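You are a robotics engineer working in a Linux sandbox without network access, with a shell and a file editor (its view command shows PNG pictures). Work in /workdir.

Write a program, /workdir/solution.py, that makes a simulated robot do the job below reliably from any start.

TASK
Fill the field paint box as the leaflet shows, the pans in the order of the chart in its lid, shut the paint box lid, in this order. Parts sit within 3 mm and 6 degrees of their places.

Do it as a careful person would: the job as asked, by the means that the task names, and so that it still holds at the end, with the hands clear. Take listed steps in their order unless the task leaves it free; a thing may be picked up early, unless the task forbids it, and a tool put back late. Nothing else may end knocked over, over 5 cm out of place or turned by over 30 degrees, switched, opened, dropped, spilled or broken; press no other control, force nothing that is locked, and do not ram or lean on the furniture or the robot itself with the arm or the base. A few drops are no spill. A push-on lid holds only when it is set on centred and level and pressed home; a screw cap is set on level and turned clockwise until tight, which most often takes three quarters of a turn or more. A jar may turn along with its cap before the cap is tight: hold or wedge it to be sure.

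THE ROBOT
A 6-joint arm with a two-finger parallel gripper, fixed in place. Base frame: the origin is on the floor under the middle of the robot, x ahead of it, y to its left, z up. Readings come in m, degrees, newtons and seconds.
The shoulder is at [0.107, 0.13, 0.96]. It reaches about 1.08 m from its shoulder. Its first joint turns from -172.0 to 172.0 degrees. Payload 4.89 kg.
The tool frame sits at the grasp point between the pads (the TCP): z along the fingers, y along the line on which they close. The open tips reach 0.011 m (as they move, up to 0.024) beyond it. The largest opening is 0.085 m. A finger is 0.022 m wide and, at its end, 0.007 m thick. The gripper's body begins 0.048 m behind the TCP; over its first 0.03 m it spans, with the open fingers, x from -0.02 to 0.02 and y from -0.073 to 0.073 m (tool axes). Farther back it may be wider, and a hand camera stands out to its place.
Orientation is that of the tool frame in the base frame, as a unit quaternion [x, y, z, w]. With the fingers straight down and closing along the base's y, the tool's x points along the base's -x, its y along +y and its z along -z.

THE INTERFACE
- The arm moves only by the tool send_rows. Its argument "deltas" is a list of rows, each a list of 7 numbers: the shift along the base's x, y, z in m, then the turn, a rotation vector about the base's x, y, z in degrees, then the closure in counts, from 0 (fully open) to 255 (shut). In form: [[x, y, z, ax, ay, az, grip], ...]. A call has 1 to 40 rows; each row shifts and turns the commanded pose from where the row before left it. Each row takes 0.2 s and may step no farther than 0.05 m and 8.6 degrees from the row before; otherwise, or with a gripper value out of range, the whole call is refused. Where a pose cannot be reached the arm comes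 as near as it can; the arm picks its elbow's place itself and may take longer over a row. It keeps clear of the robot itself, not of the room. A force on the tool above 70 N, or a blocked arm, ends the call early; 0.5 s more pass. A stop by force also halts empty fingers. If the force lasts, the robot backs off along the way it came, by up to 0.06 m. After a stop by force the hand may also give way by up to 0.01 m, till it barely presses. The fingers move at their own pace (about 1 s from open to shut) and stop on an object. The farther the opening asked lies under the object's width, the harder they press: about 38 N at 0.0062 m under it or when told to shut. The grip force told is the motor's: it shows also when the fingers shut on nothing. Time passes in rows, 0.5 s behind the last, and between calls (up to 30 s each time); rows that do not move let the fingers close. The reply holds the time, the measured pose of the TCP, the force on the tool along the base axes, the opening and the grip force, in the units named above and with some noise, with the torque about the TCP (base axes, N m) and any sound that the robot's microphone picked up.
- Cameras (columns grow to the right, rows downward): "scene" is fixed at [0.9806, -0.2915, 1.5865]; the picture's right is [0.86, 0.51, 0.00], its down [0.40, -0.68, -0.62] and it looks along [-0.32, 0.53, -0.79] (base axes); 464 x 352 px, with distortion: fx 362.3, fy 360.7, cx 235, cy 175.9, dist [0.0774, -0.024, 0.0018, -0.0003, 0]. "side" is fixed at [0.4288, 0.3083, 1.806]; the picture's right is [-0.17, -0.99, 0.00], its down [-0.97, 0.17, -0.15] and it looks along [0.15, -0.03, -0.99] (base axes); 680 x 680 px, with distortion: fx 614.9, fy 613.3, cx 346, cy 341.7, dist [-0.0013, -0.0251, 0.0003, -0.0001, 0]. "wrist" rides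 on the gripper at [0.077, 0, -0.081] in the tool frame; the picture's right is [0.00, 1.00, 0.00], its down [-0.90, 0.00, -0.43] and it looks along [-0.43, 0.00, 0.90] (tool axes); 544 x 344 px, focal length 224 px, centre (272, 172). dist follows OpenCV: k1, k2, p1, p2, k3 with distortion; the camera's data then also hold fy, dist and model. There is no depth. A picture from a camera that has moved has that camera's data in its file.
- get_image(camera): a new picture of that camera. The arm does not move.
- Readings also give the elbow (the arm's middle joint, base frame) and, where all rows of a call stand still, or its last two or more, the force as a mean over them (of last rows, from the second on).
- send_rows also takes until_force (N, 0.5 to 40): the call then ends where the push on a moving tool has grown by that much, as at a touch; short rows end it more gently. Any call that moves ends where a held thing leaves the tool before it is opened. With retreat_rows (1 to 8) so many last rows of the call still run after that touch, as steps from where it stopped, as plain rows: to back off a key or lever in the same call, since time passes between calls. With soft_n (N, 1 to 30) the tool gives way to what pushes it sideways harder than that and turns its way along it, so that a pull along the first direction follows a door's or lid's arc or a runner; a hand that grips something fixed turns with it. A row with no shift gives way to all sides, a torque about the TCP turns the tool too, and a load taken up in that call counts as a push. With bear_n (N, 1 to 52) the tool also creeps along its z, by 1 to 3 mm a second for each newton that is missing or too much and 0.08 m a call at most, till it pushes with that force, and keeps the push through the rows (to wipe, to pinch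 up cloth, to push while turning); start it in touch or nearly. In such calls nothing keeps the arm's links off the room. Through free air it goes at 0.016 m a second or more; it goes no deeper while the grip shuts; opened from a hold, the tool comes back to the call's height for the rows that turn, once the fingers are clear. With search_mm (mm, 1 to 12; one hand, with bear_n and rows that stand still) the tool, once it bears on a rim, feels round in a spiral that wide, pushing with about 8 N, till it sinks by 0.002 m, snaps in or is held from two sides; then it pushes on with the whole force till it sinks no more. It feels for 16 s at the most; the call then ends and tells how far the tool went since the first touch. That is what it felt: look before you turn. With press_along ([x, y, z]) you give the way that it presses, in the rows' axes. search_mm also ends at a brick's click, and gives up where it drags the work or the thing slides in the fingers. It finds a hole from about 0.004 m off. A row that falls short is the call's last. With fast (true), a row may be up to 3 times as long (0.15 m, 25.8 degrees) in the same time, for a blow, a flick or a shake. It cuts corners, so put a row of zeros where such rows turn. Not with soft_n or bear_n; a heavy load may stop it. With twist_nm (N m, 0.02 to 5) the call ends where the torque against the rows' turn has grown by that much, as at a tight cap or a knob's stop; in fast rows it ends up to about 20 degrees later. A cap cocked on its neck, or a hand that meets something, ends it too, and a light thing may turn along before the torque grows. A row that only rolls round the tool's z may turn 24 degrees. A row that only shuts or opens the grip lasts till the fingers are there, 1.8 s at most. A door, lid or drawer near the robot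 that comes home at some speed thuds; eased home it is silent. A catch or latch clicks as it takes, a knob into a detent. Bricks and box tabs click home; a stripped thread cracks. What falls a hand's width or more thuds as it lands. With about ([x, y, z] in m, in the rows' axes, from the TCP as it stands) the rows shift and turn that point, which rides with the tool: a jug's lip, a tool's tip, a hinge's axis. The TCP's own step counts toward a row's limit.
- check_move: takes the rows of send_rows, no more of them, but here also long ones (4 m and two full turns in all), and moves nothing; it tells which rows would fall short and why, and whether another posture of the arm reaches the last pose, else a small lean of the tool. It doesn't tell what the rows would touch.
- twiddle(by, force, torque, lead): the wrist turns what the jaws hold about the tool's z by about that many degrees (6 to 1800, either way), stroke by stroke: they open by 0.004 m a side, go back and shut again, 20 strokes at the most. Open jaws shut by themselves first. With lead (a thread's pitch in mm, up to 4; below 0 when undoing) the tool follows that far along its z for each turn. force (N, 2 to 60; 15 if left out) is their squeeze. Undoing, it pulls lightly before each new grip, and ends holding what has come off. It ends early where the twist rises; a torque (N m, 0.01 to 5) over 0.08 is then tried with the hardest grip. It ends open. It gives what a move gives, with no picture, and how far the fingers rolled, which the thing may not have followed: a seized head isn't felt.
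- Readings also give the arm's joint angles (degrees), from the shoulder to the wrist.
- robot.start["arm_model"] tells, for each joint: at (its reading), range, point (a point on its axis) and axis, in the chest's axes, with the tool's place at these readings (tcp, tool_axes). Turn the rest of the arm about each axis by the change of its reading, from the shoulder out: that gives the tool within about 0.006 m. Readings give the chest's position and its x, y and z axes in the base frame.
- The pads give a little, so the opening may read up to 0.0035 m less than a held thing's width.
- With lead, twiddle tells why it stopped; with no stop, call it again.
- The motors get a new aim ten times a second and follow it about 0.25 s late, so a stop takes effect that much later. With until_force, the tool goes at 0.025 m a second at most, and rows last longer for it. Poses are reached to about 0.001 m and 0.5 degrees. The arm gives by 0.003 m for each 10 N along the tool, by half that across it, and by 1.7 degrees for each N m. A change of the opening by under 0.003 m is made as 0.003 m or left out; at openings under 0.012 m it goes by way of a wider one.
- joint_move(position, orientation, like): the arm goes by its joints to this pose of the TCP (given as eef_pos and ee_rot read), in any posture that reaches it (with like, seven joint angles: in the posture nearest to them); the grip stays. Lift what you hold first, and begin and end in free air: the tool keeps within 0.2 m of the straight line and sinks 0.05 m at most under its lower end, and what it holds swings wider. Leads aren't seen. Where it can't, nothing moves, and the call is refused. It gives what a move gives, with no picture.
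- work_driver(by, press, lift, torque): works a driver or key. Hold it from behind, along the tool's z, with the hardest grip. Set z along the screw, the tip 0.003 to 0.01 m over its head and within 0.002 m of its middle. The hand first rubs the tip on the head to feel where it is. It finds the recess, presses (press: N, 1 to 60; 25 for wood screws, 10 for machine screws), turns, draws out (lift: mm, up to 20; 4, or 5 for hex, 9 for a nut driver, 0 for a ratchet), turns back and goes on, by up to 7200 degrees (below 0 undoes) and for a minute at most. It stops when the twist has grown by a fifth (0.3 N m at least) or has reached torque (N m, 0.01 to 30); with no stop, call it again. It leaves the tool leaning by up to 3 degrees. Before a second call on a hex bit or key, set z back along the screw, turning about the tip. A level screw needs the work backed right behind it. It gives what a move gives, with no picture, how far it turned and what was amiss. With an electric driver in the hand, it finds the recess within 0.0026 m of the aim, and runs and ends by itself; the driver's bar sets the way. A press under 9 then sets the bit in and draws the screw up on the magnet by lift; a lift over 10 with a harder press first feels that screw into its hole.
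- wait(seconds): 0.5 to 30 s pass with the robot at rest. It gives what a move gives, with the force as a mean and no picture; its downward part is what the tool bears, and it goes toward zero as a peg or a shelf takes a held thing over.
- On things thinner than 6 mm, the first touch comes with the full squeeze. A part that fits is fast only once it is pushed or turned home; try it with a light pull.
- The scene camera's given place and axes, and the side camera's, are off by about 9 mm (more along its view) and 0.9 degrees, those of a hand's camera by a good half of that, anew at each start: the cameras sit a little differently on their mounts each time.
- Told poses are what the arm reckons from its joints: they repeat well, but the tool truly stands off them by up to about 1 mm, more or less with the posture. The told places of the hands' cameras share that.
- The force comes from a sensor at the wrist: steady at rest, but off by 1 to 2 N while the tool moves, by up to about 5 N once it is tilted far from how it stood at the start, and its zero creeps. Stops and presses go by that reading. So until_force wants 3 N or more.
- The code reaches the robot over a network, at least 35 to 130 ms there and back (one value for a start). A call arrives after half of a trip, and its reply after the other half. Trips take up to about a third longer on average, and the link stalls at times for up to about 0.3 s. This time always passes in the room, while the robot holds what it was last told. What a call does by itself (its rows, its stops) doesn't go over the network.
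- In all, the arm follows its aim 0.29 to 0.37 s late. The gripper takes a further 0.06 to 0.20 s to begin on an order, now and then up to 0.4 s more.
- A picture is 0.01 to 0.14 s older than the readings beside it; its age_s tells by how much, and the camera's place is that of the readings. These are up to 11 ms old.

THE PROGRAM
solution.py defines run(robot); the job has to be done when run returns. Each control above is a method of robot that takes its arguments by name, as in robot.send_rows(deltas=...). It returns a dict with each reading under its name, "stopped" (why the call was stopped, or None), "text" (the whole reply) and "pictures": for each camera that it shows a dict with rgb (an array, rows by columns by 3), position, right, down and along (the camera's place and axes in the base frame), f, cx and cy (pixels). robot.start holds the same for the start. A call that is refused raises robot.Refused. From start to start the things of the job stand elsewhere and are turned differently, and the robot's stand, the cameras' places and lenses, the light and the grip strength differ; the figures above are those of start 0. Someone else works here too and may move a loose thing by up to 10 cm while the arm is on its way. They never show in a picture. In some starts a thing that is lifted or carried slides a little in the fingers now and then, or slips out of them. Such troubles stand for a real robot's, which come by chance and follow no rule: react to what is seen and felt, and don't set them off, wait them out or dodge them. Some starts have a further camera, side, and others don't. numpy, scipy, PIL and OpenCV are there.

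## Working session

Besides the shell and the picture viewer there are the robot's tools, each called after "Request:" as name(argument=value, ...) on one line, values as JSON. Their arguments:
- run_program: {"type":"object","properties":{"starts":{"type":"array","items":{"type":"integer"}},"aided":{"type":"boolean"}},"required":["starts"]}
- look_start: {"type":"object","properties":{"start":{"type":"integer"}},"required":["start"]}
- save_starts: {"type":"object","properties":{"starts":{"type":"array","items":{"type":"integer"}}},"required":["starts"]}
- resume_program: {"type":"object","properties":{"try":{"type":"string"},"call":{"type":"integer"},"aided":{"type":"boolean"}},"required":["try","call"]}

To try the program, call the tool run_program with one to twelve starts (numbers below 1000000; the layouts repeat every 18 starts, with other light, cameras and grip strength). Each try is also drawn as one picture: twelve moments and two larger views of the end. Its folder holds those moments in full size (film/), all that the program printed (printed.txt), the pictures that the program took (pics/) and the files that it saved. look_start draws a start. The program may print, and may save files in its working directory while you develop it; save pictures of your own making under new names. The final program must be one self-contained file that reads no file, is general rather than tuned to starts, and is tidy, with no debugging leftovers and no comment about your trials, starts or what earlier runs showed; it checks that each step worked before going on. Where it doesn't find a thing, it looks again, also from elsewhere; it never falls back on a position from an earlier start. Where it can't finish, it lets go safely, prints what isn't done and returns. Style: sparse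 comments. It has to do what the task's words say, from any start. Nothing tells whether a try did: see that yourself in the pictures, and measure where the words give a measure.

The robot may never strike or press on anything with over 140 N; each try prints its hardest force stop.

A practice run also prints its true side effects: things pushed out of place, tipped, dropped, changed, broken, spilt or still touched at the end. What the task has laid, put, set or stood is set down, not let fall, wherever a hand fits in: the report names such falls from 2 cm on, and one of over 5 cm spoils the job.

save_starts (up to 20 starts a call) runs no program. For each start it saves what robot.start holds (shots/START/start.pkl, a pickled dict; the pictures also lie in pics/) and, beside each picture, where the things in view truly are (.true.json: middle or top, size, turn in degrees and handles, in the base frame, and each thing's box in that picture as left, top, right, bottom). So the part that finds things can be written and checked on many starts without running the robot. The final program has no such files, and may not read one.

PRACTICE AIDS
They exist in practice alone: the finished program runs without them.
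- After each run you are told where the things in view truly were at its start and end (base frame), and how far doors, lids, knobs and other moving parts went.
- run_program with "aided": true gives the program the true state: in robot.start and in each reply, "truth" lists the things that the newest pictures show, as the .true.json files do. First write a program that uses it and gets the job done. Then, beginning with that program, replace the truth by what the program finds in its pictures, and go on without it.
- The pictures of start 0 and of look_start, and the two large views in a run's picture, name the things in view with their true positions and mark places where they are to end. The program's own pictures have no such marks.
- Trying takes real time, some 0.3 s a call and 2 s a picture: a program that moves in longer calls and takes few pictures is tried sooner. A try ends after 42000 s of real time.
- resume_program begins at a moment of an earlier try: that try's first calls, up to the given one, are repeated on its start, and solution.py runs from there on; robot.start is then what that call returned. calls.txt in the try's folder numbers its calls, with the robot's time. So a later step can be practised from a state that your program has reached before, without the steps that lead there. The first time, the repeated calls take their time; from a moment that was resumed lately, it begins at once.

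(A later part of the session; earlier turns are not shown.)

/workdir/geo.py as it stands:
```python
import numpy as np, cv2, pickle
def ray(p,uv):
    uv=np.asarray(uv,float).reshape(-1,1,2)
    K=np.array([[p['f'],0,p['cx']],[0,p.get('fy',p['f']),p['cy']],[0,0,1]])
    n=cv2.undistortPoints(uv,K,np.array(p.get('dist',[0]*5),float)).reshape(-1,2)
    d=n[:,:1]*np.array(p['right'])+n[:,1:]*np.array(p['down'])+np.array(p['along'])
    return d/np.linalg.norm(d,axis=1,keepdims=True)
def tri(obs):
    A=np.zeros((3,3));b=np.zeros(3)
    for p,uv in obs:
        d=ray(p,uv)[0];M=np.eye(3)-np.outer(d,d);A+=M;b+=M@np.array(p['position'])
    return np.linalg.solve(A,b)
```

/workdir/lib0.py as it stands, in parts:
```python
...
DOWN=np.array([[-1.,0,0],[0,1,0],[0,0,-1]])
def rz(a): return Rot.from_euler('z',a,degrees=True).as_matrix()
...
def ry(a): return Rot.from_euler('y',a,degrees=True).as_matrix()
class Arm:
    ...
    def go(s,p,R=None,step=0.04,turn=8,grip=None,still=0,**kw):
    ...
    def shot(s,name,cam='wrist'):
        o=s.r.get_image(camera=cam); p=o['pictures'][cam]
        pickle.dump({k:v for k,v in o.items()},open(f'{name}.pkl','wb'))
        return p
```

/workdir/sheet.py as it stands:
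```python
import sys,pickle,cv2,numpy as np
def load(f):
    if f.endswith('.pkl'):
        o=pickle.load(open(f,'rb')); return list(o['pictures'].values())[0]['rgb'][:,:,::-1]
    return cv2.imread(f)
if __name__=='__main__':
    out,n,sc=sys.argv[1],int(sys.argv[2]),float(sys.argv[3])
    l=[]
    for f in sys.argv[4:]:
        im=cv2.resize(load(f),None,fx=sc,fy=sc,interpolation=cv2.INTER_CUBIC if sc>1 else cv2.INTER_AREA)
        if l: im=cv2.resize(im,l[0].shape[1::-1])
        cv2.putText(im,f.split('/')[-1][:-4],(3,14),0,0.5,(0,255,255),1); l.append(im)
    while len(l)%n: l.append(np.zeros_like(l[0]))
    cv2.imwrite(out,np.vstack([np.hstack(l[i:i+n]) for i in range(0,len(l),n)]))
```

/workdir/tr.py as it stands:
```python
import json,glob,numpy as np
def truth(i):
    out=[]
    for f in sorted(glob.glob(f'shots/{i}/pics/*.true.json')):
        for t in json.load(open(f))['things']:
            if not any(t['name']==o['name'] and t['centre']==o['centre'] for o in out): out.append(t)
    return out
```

View /workdir/v/a.png

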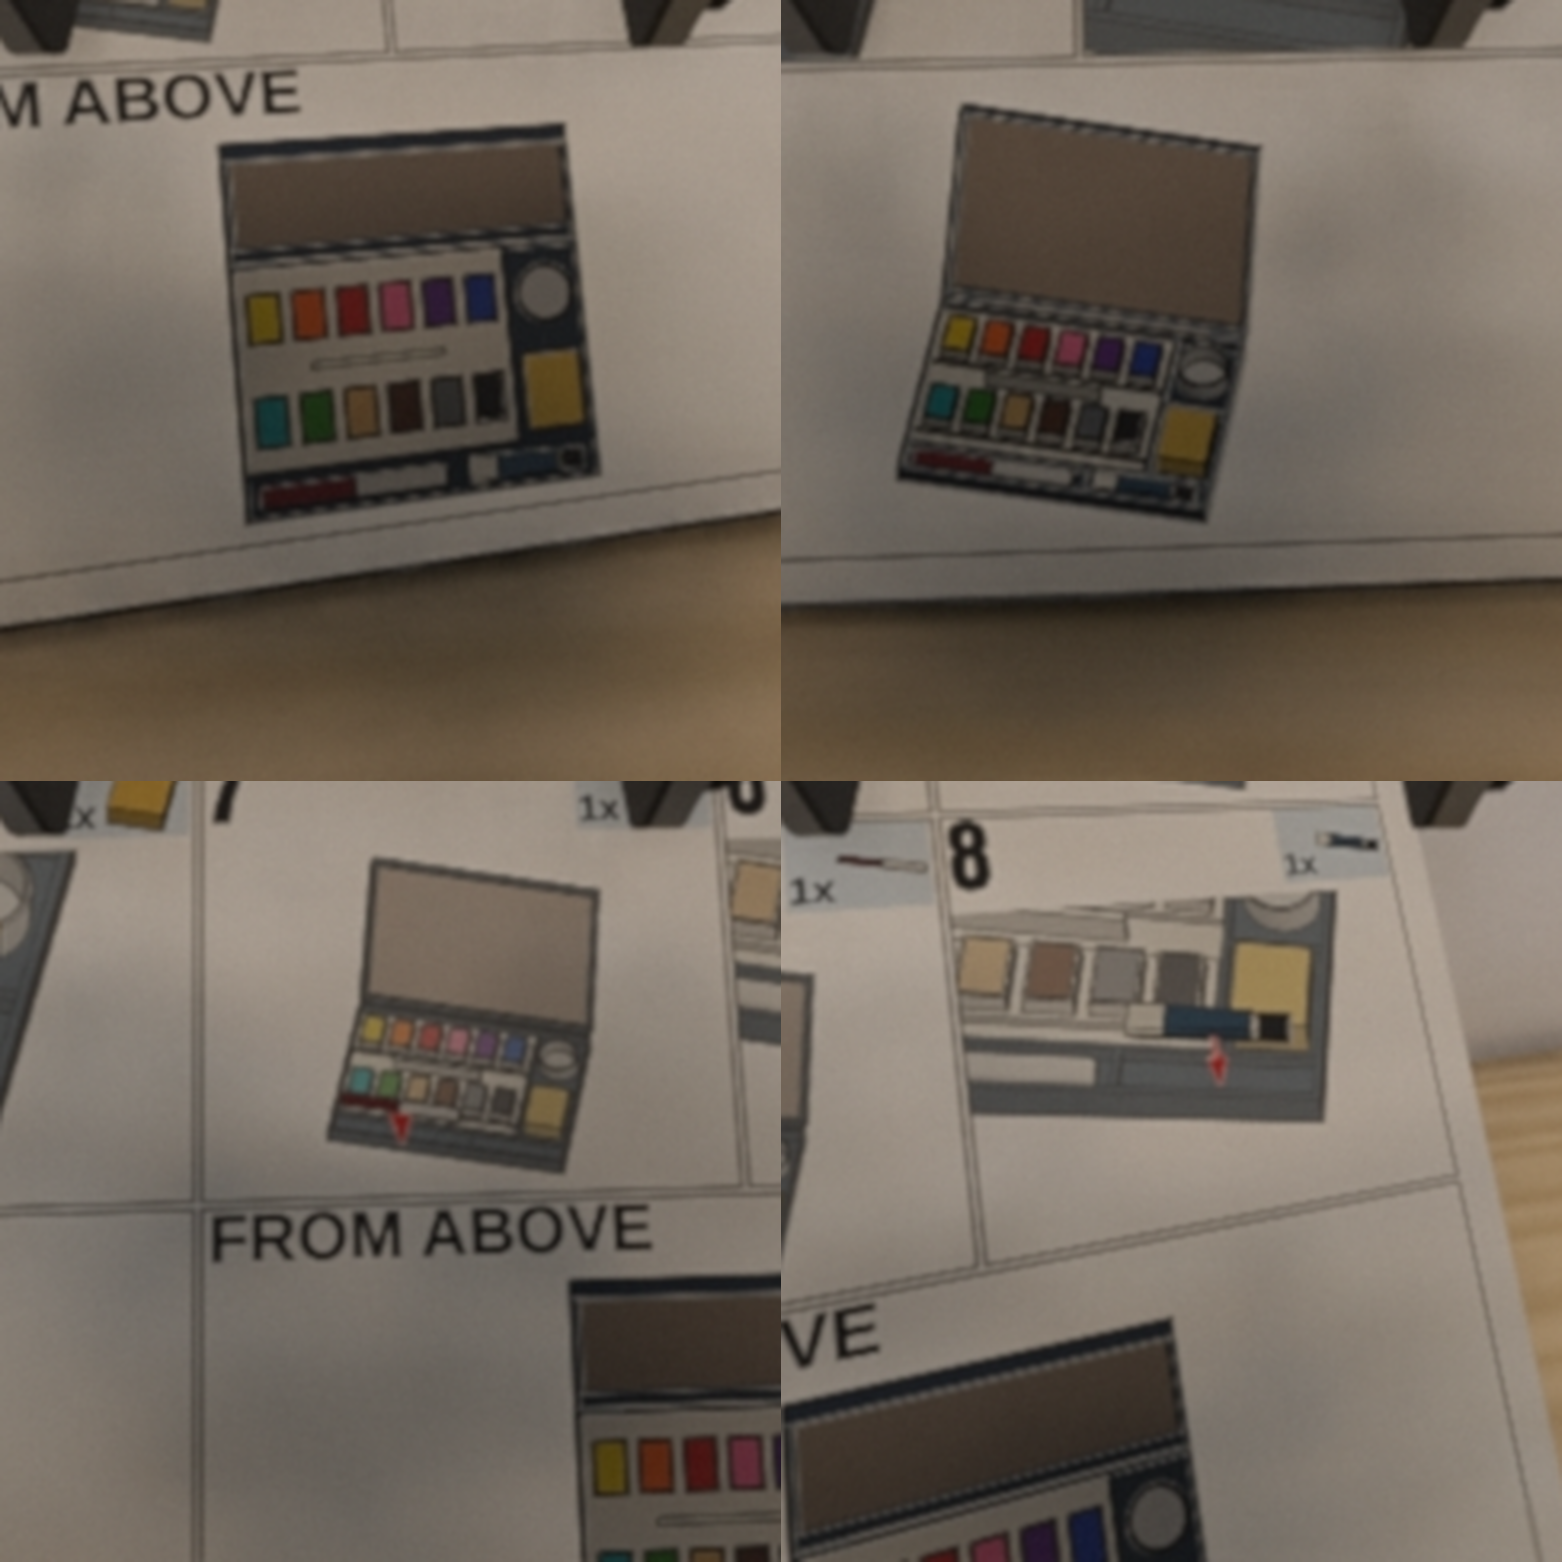

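View /workdir/v/b.png

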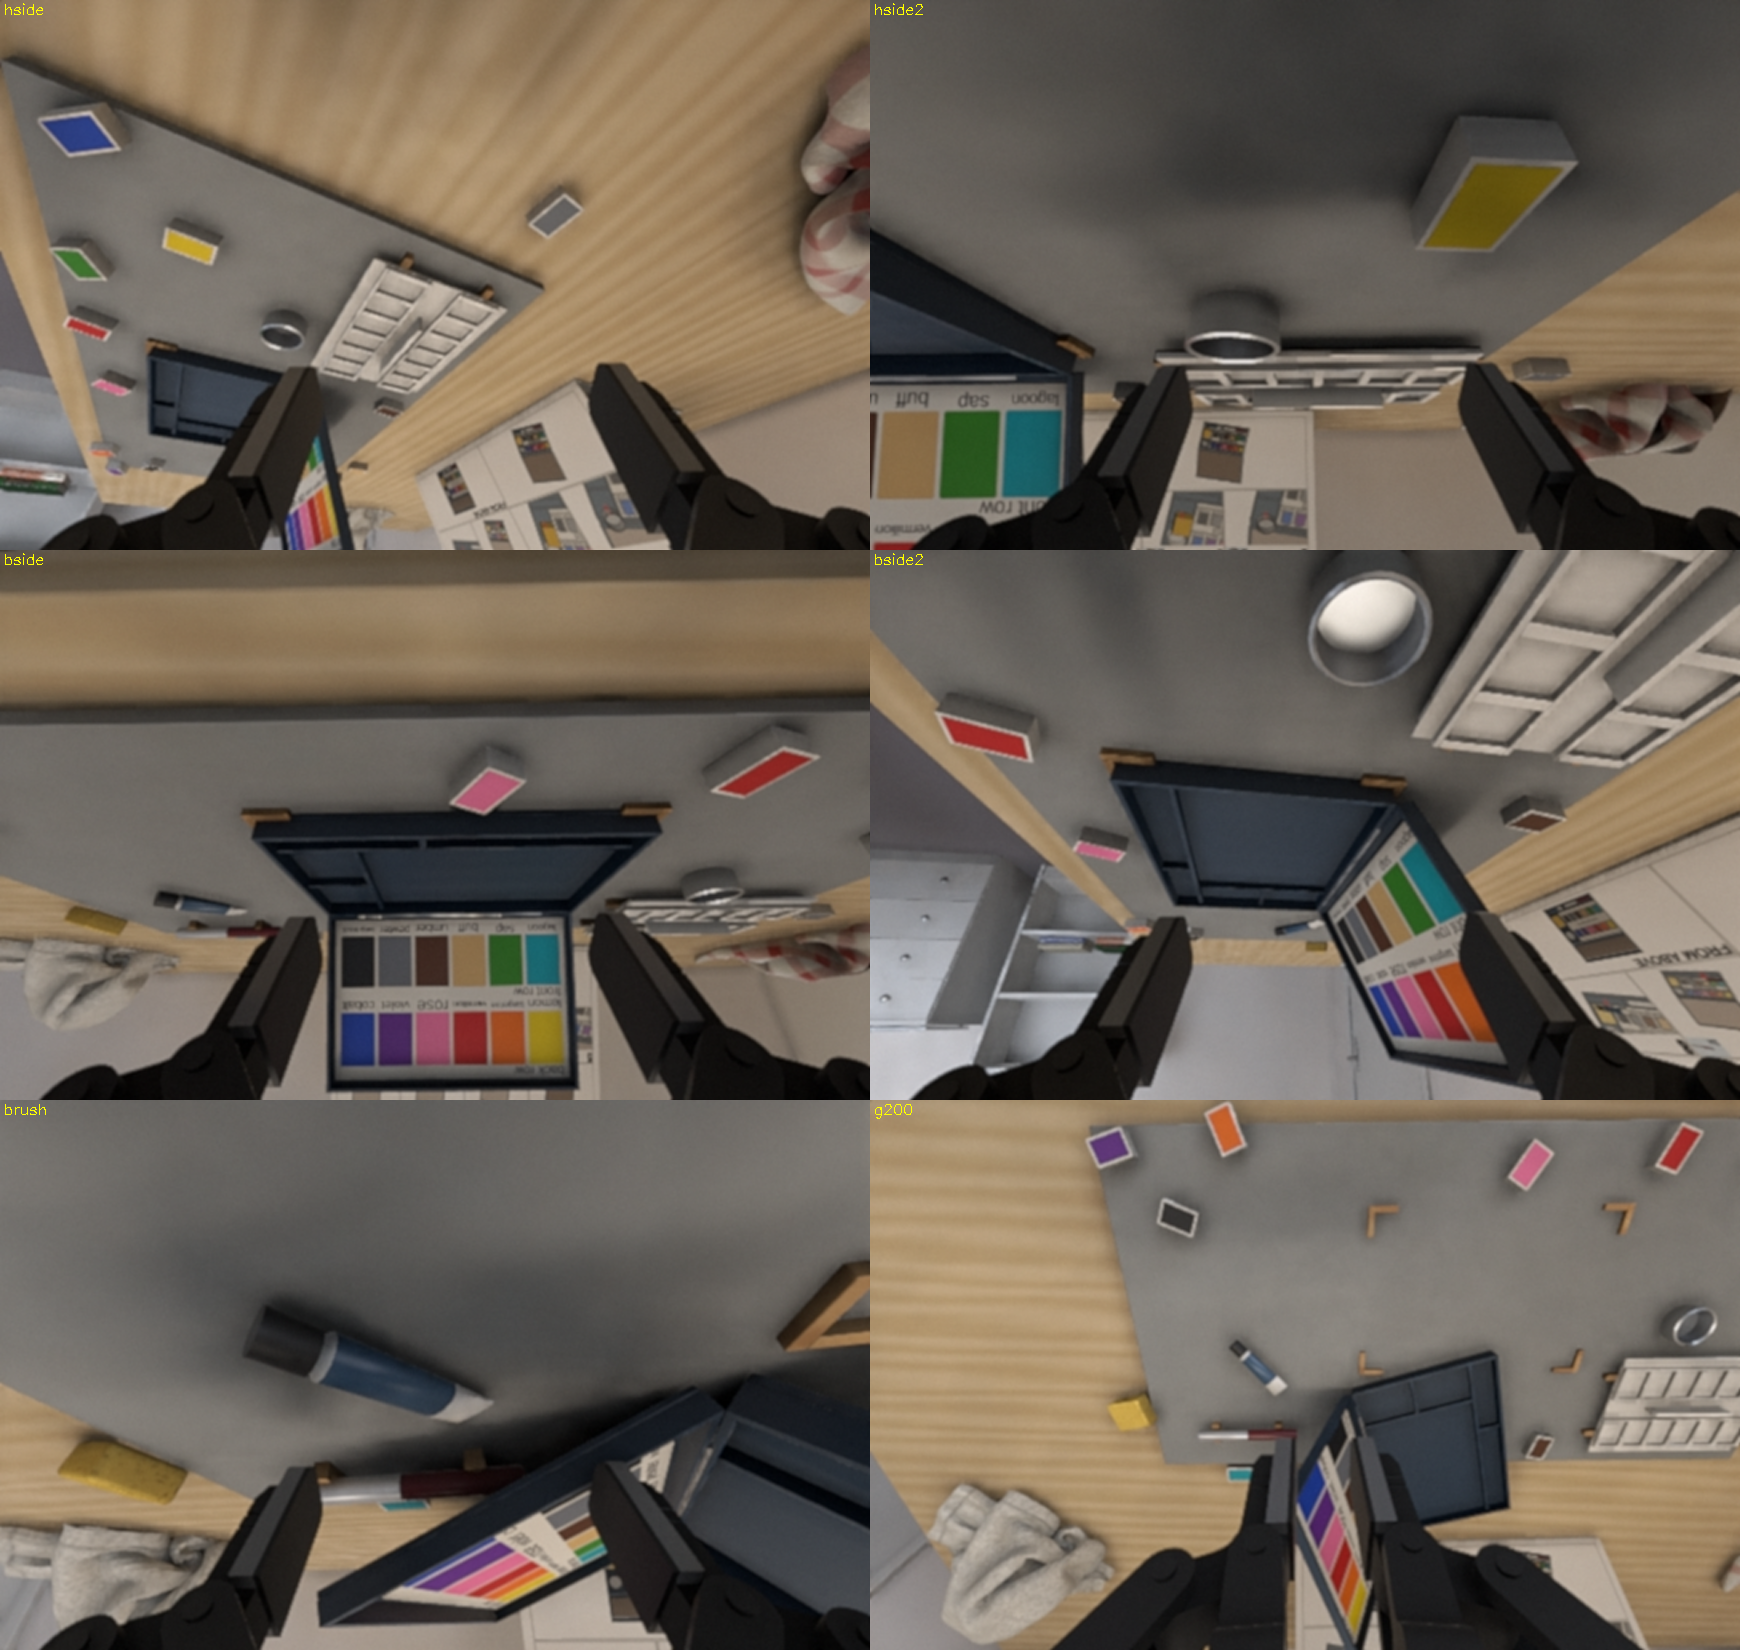

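```bash
cd /workdir
cat > ba.py <<'E'
from geo import *
import glob,json
from scipy.spatial.transform import Rotation as Rot
from scipy.optimize import least_squares
from scipy.ndimage import map_coordinates
from tr import truth
T=Rot.from_euler('z',-45,degrees=True).as_matrix();O=np.array([0.578,0.479,0])
names=['002_start0/'+n for n in 'over up2 holder holder2 up3 box box2 up4 brush up5'.split()]+['003_start0/'+n for n in 'u3 hside hside2 u4 bside u5 bside2 u6'.split()]
V={}
for n in names:
    p=pickle.load(open('runs/'+n+'.pkl','rb'))['pictures']['wrist']
    R=np.stack([p['right'],p['down'],p['along']],1);u,_,vt=np.linalg.svd(R)
    V[n.split('/')[1]]=dict(im=p['rgb'],R=T.T@u@vt,t=T.T@(p['position']-O),f=p['f'])
def proj(v,P,he):
    R=v['R']@Rot.from_rotvec(he[3:6]).as_matrix();t=v['t']+v['R']@he[:3]
    c=(P-t)@R
    return c[...,:2]/c[...,2:]*v['f']*(1+he[6])+[272+he[7],172+he[8]]
if __name__=='__main__':
    pans=[T.T@(np.array(t['centre'])-O)+[0,0,.006] for t in truth(0) if t['name']=='paint pan']
    obs=[]
    for n,v in V.items():
        lab=cv2.cvtColor(v['im'],cv2.COLOR_RGB2LAB).astype(float)
        for i,P in enumerate(pans):
            if i in(8,10,11,9):continue
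            if (P-v['t'])@v['R'][:,2]<0.03: continue
            u=proj(v,P,np.zeros(9))
            if not(25<u[0]<520 and 20<u[1]<220):continue
            r=int(0.025*224/np.linalg.norm(P-v['t']))+6
            x0,y0=max(0,int(u[0])-r),max(0,int(u[1])-r)
            w=lab[y0:int(u[1])+r,x0:int(u[0])+r]
            ch=np.hypot(w[...,1]-130,w[...,2]-132)
            if ch.max()<28: continue
            ref=w[ch>0.85*ch.max()].mean(0)
            d=np.linalg.norm(w[...,1:]-ref[1:],axis=2)
            m=(d<0.5*ch.max()).astype(np.uint8)
            k,l,st,c=cv2.connectedComponentsWithStats(m);j=1+st[1:,4].argmax()
            if st[j,0]==0 or st[j,1]==0 or st[j,0]+st[j,2]==m.shape[1] or st[j,1]+st[j,3]==m.shape[0]: continue
            ys,xs=np.nonzero(l==j);uv=np.c_[xs+x0,ys+y0]
            dd=np.c_[(uv-[272,172])/224,np.ones(len(uv))]@v['R'].T
            wt=1/np.abs(dd[:,2])**3;Q=v['t']+dd*((P[2]-v['t'][2])/dd[:,2:]);Q=(Q*wt[:,None]).sum(0)/wt.sum()
            obs.append((n,i,proj(v,Q,np.zeros(9))))
    def res(x):
        he=np.r_[x[:6],x[6],0,0];Ps=x[7:].reshape(-1,3)
        return np.r_[np.concatenate([proj(V[n],Ps[i],he)-u for n,i,u in obs]),(Ps-pans).ravel()*10]
    r=least_squares(res,np.r_[np.zeros(7),np.ravel(pans)],loss='soft_l1',f_scale=0.3,x_scale=0.001)
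    print(len(obs),np.median(abs(r.fun[:2*len(obs)])),r.x[:3]*1000,np.degrees(r.x[3:6]),r.x[6])
    print(((r.x[7:].reshape(-1,3)-pans)*1000).round(1))
    np.save('he0.npy',np.r_[r.x[:7],0,0])
E
python3 ba.py
```

```text
37 0.08893859958802608 [-5.12983116 -5.24214037  4.08338505] [-0.2910181  -0.18635886  0.71653022] -0.0031392526507081006
[[0.6 0.9 0.9]
 [1.4 1.2 0.6]
 [0.7 1.7 0.5]
 [1.  1.  0.6]
 [0.4 0.9 2.1]
 [0.9 1.3 0.8]
 [1.4 0.5 1.2]
 [0.5 1.2 0.5]
 [0.  0.  0. ]
 [0.  0.  0. ]
 [0.  0.  0. ]
 [0.  0.  0. ]]
```

```bash
cd /workdir; cat lib0.py > solution.py; cat >> solution.py <<'E'
def run(robot):
    a=Arm(robot)
    h=[t for t in robot.start['truth'] if t['name']=='pan holder'][0]
    T=rz(h['yaw']); O=np.array([*h['centre'][:2],0])
    def view(name,tcp,yaw,pitch):
        R=T@rz(90+yaw)@ry(-pitch)@DOWN
        o=a.go(O+T@np.array(tcp),R,still=3)
        if name: a.shot(name)
    view(None,(0.24,-0.2,1.0),0,0)
    view('b0',(0.24,-0.20,0.82),0,15)
    view('b1',(0.24,-0.16,0.82),0,0)
    view('b2',(0.24,-0.12,0.82),0,0)
    view('b3',(0.31,-0.10,0.81),0,0)
    view('b4',(0.17,-0.10,0.81),0,0)
    view('b5',(0.24,-0.12,0.90),0,25)
    view('b6',(0.20,-0.14,0.83),-45,0)
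    view('b7',(0.16,-0.14,0.83),-90,0)
    view('b8',(0.24,-0.14,0.83),-90,0)
    view('b9',(0.31,-0.14,0.83),-90,0)
    view(None,(0.24,-0.16,0.85),0,0)
    view('b10',(0.28,-0.14,0.83),45,0)
    view('b11',(0.34,-0.14,0.83),90,0)
    view('b12',(0.25,-0.14,0.83),90,0)
    view('b13',(0.17,-0.14,0.83),90,0)
    view('b14',(0.24,-0.19,0.83),150,0)
    view('b15',(0.24,-0.24,0.83),180,0)
    view(None,(0.1,-0.24,0.85),90,0)
    view('h0',(0.0,-0.07,0.81),0,10)
    view('h1',(0.0,-0.03,0.81),0,0)
    view('h2',(0.0,0.01,0.81),0,0)
    view('h3',(0.0,0.05,0.81),0,0)
    view('h4',(-0.08,0.0,0.81),-90,0)
    view('h5',(-0.02,0.0,0.81),-90,0)
    view('h6',(0.04,0.0,0.81),-90,0)
    view('l0',(0.06,-0.03,0.84),-90,30)
    view('l1',(0.06,0.04,0.84),-90,35)
    view('l2',(0.07,0.08,0.86),-120,35)
    view('l3',(0.07,-0.02,0.93),-90,25)
    view(None,(0.0,0.0,0.85),0,0)
    view('h7',(-0.03,0.0,0.81),90,0)
    view('h8',(0.0,0.03,0.81),170,0)
    view('h9',(0.0,-0.04,0.81),180,0)
    view(None,(0.0,0.1,0.98),180,0)
    view('l4',(0.2,0.08,0.95),180,0)
    view('l5',(0.2,0.10,0.87),180,10)
    view(None,(0.2,0.1,0.98),180,0)
    view(None,(0.2,-0.1,0.98),90,0)
    view(None,(0.44,-0.1,0.98),0,0)
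    view('t0',(0.46,-0.04,0.81),0,10)
    view('t1',(0.46,0.03,0.81),0,10)
    view('t2',(0.48,-0.02,0.81),50,0)
    view(None,(0.46,-0.1,0.95),0,0)
    for k in range(6):
        a.go(a.p+[0.0005,0,0],still=1)
    for k in range(3):
        print(robot.wait(seconds=0.5)['eef_pos'])
    for k in range(4):
        print(robot.send_rows(deltas=[[0.01*(-1)**k,0,0,0,0,0,0]])['eef_pos'],robot.get_image(camera='wrist')['eef_pos'],robot.wait(seconds=1)['eef_pos'])
E
```

```text
(no output)
```

Request:
run_program(starts=[0], aided=true)

```text
start 0: the program crashed; ended at 110 s after 90 calls; force stops 0; side effects: none; picture: runs/004_start0/film.png
truly, at the start (base frame, m): pan holder middle [0.578, 0.479, 0.768], turned -45.0 degrees; paint pan middle [0.435, 0.383, 0.757], turned 130.0 degrees; paint pan middle [0.726, -0.029, 0.757], turned -24.0 degrees; paint pan middle [0.486, 0.233, 0.757], turned -62.0 degrees; paint pan middle [0.574, 0.16, 0.757], turned -75.0 degrees; paint pan middle [0.799, -0.086, 0.757], turned 61.0 degrees; paint pan middle [0.356, 0.385, 0.757], turned -9.0 degrees; paint pan middle [0.989, 0.202, 0.746], turned -135.0 degrees; paint pan middle [0.427, 0.297, 0.757], turned 72.0 degrees; paint pan middle [0.945, 0.269, 0.746], turned -46.0 degrees; paint pan middle [0.712, 0.416, 0.757], turned -56.0 degrees; paint pan middle [0.485, 0.619, 0.746], turned 37.0 degrees; paint pan middle [0.803, -0.018, 0.757], turned -157.0 degrees; travel brush middle [0.931, 0.168, 0.762], turned -45.0 degrees; gouache tube middle [0.863, 0.123, 0.757], turned -96.0 degrees; small sponge middle [1.002, 0.061, 0.755], turned 62.0 degrees
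truly, at the end (base frame, m): pan holder middle [0.578, 0.479, 0.768], turned -45.0 degrees; paint pan middle [0.435, 0.383, 0.757], turned 130.0 degrees; paint pan middle [0.726, -0.029, 0.757], turned -24.0 degrees; paint pan middle [0.486, 0.233, 0.757], turned -62.0 degrees; paint pan middle [0.574, 0.16, 0.757], turned -75.0 degrees; paint pan middle [0.799, -0.086, 0.757], turned 61.0 degrees; paint pan middle [0.356, 0.385, 0.757], turned -9.0 degrees; paint pan middle [0.989, 0.202, 0.746], turned -135.0 degrees; paint pan middle [0.427, 0.297, 0.757], turned 72.0 degrees; paint pan middle [0.945, 0.269, 0.746], turned -46.0 degrees; paint pan middle [0.712, 0.416, 0.757], turned -56.0 degrees; paint pan middle [0.485, 0.619, 0.746], turned 37.0 degrees; paint pan middle [0.803, -0.018, 0.757], turned -157.0 degrees; travel brush middle [0.931, 0.168, 0.762], turned -45.0 degrees; gouache tube middle [0.863, 0.123, 0.757], turned -96.0 degrees; small sponge middle [1.002, 0.061, 0.755], turned 62.0 degrees
-0.1, 0.0, -0.2]
go [0.6487 0.2669 0.98  ] err mm [ 0.1  0.6 -0.5] rot [-0.27  0.24 -0.03] t 86.0 None [] [12.6, 22.8, 0.0, 86.5, 108.9, 90.2, -122.4] 0.0851 [-0.3, 0.1, -0.1]
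go [0.8184 0.0972 0.98  ] err mm [-0.2 -0.4 -0.5] rot [-0.36 -0.03 -0.23] t 89.7 None [] [-2.7, 38.9, 0.0, 61.4, 100.3, 90.3, -47.5] 0.0851 [-0.3, -0.1, 0.5]
go [0.875  0.1254 0.81  ] err mm [-0.3 -0.5  0.3] rot [ 0.25 -0.08 -0.1 ] t 92.0 None [] [-2.9, 51.9, 0.0, 66.4, 125.0, 82.4, -47.4] 0.0851 [0.0, -0.9, 0.0]
go [0.9245 0.1749 0.81  ] err mm [ 0.   0.4 -0.3] rot [0.18 0.25 0.49] t 93.8 None [] [0.7, 60.5, 0.0, 49.4, 116.8, 82.8, -44.2] 0.0851 [-0.4, -0.9, -0.3]
go [0.9033 0.1254 0.81  ] err mm [ 0.8 -0.2 -0.3] rot [ 0.01 -0.32 -0.22] t 96.6 None [] [-0.6, 60.1, 0.0, 47.9, 108.2, 90.0, -95.4] 0.0851 [-0.2, 0.2, 0.0]
go [0.8326 0.083  0.95  ] err mm [-0.5  0.1 -0.2] rot [-0.04  0.11  0.03] t 99.4 None [] [-3.8, 41.7, 0.0, 60.9, 102.5, 90.1, -48.8] 0.0851 [0.3, 0.0, 0.4]
go [0.8326 0.0831 0.9498] err mm [0.2 0.5 0. ] rot [0. 0. 0.] t 100.5 None [] [-3.7, 41.8, 0.0, 60.6, 102.4, 90.1, -48.8] 0.0851 [0.2, 0.3, 0.2]
go [0.8333 0.0836 0.9498] err mm [-0.5  0.   0. ] rot [0. 0. 0.] t 101.6 None [] [-3.7, 41.8, 0.0, 60.6, 102.4, 90.1, -48.8] 0.0851 [0.1, 0.3, 0.4]
go [0.8333 0.0836 0.9498] err mm [ 0.9 -0.2 -0.1] rot [0. 0. 0.] t 102.7 None [] [-3.7, 42.0, 0.0, 60.3, 102.2, 90.1, -48.8] 0.0851 [-0.7, 0.2, 0.4]
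go [0.8347 0.0834 0.9497] err mm [-0.5  0.   0. ] rot [0. 0. 0.] t 103.8 None [] [-3.7, 42.0, 0.0, 60.3, 102.2, 90.1, -48.8] 0.0851 [-0.2, 0.1, 0.4]
go [0.8347 0.0834 0.9497] err mm [-0.5  0.   0. ] rot [0. 0. 0.] t 104.9 None [] [-3.7, 42.0, 0.0, 60.3, 102.2, 90.1, -48.8] 0.0851 [-0.4, 0.2, 0.5]
go [0.8347 0.0834 0.9497] err mm [0.5 0.5 0.2] rot [0. 0. 0.] t 106.0 None [] [-3.7, 42.2, 0.0, 60.0, 102.1, 90.1, -48.8] 0.0851 [-0.7, -0.3, -0.1]
[0.8352, 0.0839, 0.9499]
[0.8352, 0.0838, 0.9498]
[0.8352, 0.0838, 0.9498]
Traceback (most recent call last):
  File "solution.py", line 87, in run
    print(robot.send_rows(deltas=[[0.01*(-1)**k,0,0,0,0,0,0]])['eef_pos'],robot.get_image(camera='wrist')['eef_pos'],robot.wait(seconds=1)['eef_pos'])
                                                                          ~~~~~~~~~~~~~~~~~~~~~~~~~~~~~~~^^^^^^^^^^^
KeyError: 'eef_pos'
```

```bash
cd /workdir; cat > tomo.py <<'E'
from ba import *
import os
he=np.load('he0.npy')
for f in glob.glob('runs/004_start0/*.pkl'):
    p=pickle.load(open(f,'rb'))['pictures']['wrist']
    R=np.stack([p['right'],p['down'],p['along']],1);u,_,vt=np.linalg.svd(R)
    V[os.path.basename(f)[:-4]]=dict(im=p['rgb'],R=T.T@u@vt,t=T.T@(p['position']-O),f=p['f'])
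fm=np.median([v['im'].max(2) for v in V.values()],axis=0)<70
fm=cv2.dilate(fm.astype(np.uint8),np.ones((9,9)))
def ortho(n,x0,x1,y0,y1,z,res):
    X,Y=np.meshgrid(np.arange(x0,x1,res),np.arange(y1,y0,-res))
    u=proj(V[n],np.dstack([X,Y,X*0+z]),he).astype(np.float32)
    return cv2.remap(V[n]['im'],u[...,0],u[...,1],cv2.INTER_CUBIC)
def section(views,ax,a0,a1,b0,b1,z0,z1,res):
    B,Z=np.meshgrid(np.arange(b0,b1,res),np.arange(z1,z0,-res));acc=0;cnt=0
    for n in views:
        v=V[n];g=np.log(v['im'].astype(np.float32).mean(2)+8);s=0;ok=1
        for a in np.linspace(a0,a1,9):
            P=np.dstack([B*0+a,B,Z] if ax==0 else [B,B*0+a,Z])
            u=proj(v,P,he).astype(np.float32)
            s=s+cv2.remap(g,u[...,0],u[...,1],cv2.INTER_CUBIC)/9
            ok=ok*(cv2.remap(1-fm,u[...,0],u[...,1],cv2.INTER_NEAREST)>0)
        s=cv2.GaussianBlur(s,(0,0),0.0002/res)
        gx,gy=cv2.Sobel(s,-1,1,0),cv2.Sobel(s,-1,0,1);m=np.hypot(gx,gy)*cv2.erode(ok.astype(np.uint8),np.ones((15,15)))
        m=m/res*1e-4
        nx,ny=gx/(np.hypot(gx,gy)+1e-9),gy/(np.hypot(gx,gy)+1e-9);I,J=np.meshgrid(np.arange(m.shape[1]),np.arange(m.shape[0]))
        k=0.00025/res
        f=lambda q:cv2.remap(m.astype(np.float32),(I+q*nx).astype(np.float32),(J+q*ny).astype(np.float32),cv2.INTER_LINEAR)
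        acc=acc+np.clip(m/0.06,0,1)*(m>=f(k))*(m>=f(-k))*(m>0.012)
    im=cv2.cvtColor((255-np.clip(acc/max(3,len(views)*0.6),0,1)*255).astype(np.uint8),cv2.COLOR_GRAY2BGR)
    return grid(im,b0,z1,res)
def grid(im,b0,z1,res,st=0.01):
    im=np.ascontiguousarray(im)
    for k in np.arange(np.ceil(b0/st)*st,b0+im.shape[1]*res,st):
        x=int(round((k-b0)/res));im[::4,x:x+1]=(0,0,255);cv2.putText(im,str(int(round(k*1000))),(x+2,10),0,0.35,(0,0,255))
    for k in np.arange(np.floor(z1/st)*st,z1-im.shape[0]*res,-st):
        y=int(round((z1-k)/res));im[y:y+1,::4]=(0,0,255);cv2.putText(im,str(int(round(k*1000))),(2,y-2),0,0.35,(0,0,255))
    return im
def stack(l):
    w=max(i.shape[1] for i in l);return np.vstack([np.pad(i,((0,6),(0,w-i.shape[1]),(0,0))) for i in l])
E
python3 -c "
from tomo import *
H=['h%d'%i for i in range(10)]+['holder','holder2','hside2']
B=['b%d'%i for i in range(16)]+['bside','box','box2']
cv2.imwrite('v/a.png',stack([section(H,0,0.008,0.018,-0.09,0.09,0.748,0.785,1e-4),section(H,1,-0.035,-0.025,-0.09,0.09,0.748,0.785,1e-4),
section(B,0,0.18,0.22,-0.21,-0.03,0.748,0.785,1e-4),section(B,0,0.32,0.34,-0.21,-0.03,0.748,0.785,1e-4),section(B,1,-0.14,-0.12,0.125,0.365,0.748,0.785,1.333e-4),section(B,1,-0.185,-0.175,0.125,0.365,0.748,0.785,1.333e-4)]))
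"; python3 sheet.py v/b.png 3 1.1 runs/004_start0/{b1,b3,b7,b11,h1,h4,l0,l1,l2,l4,l5,t0}.pkl
```

```text
(no output)
```

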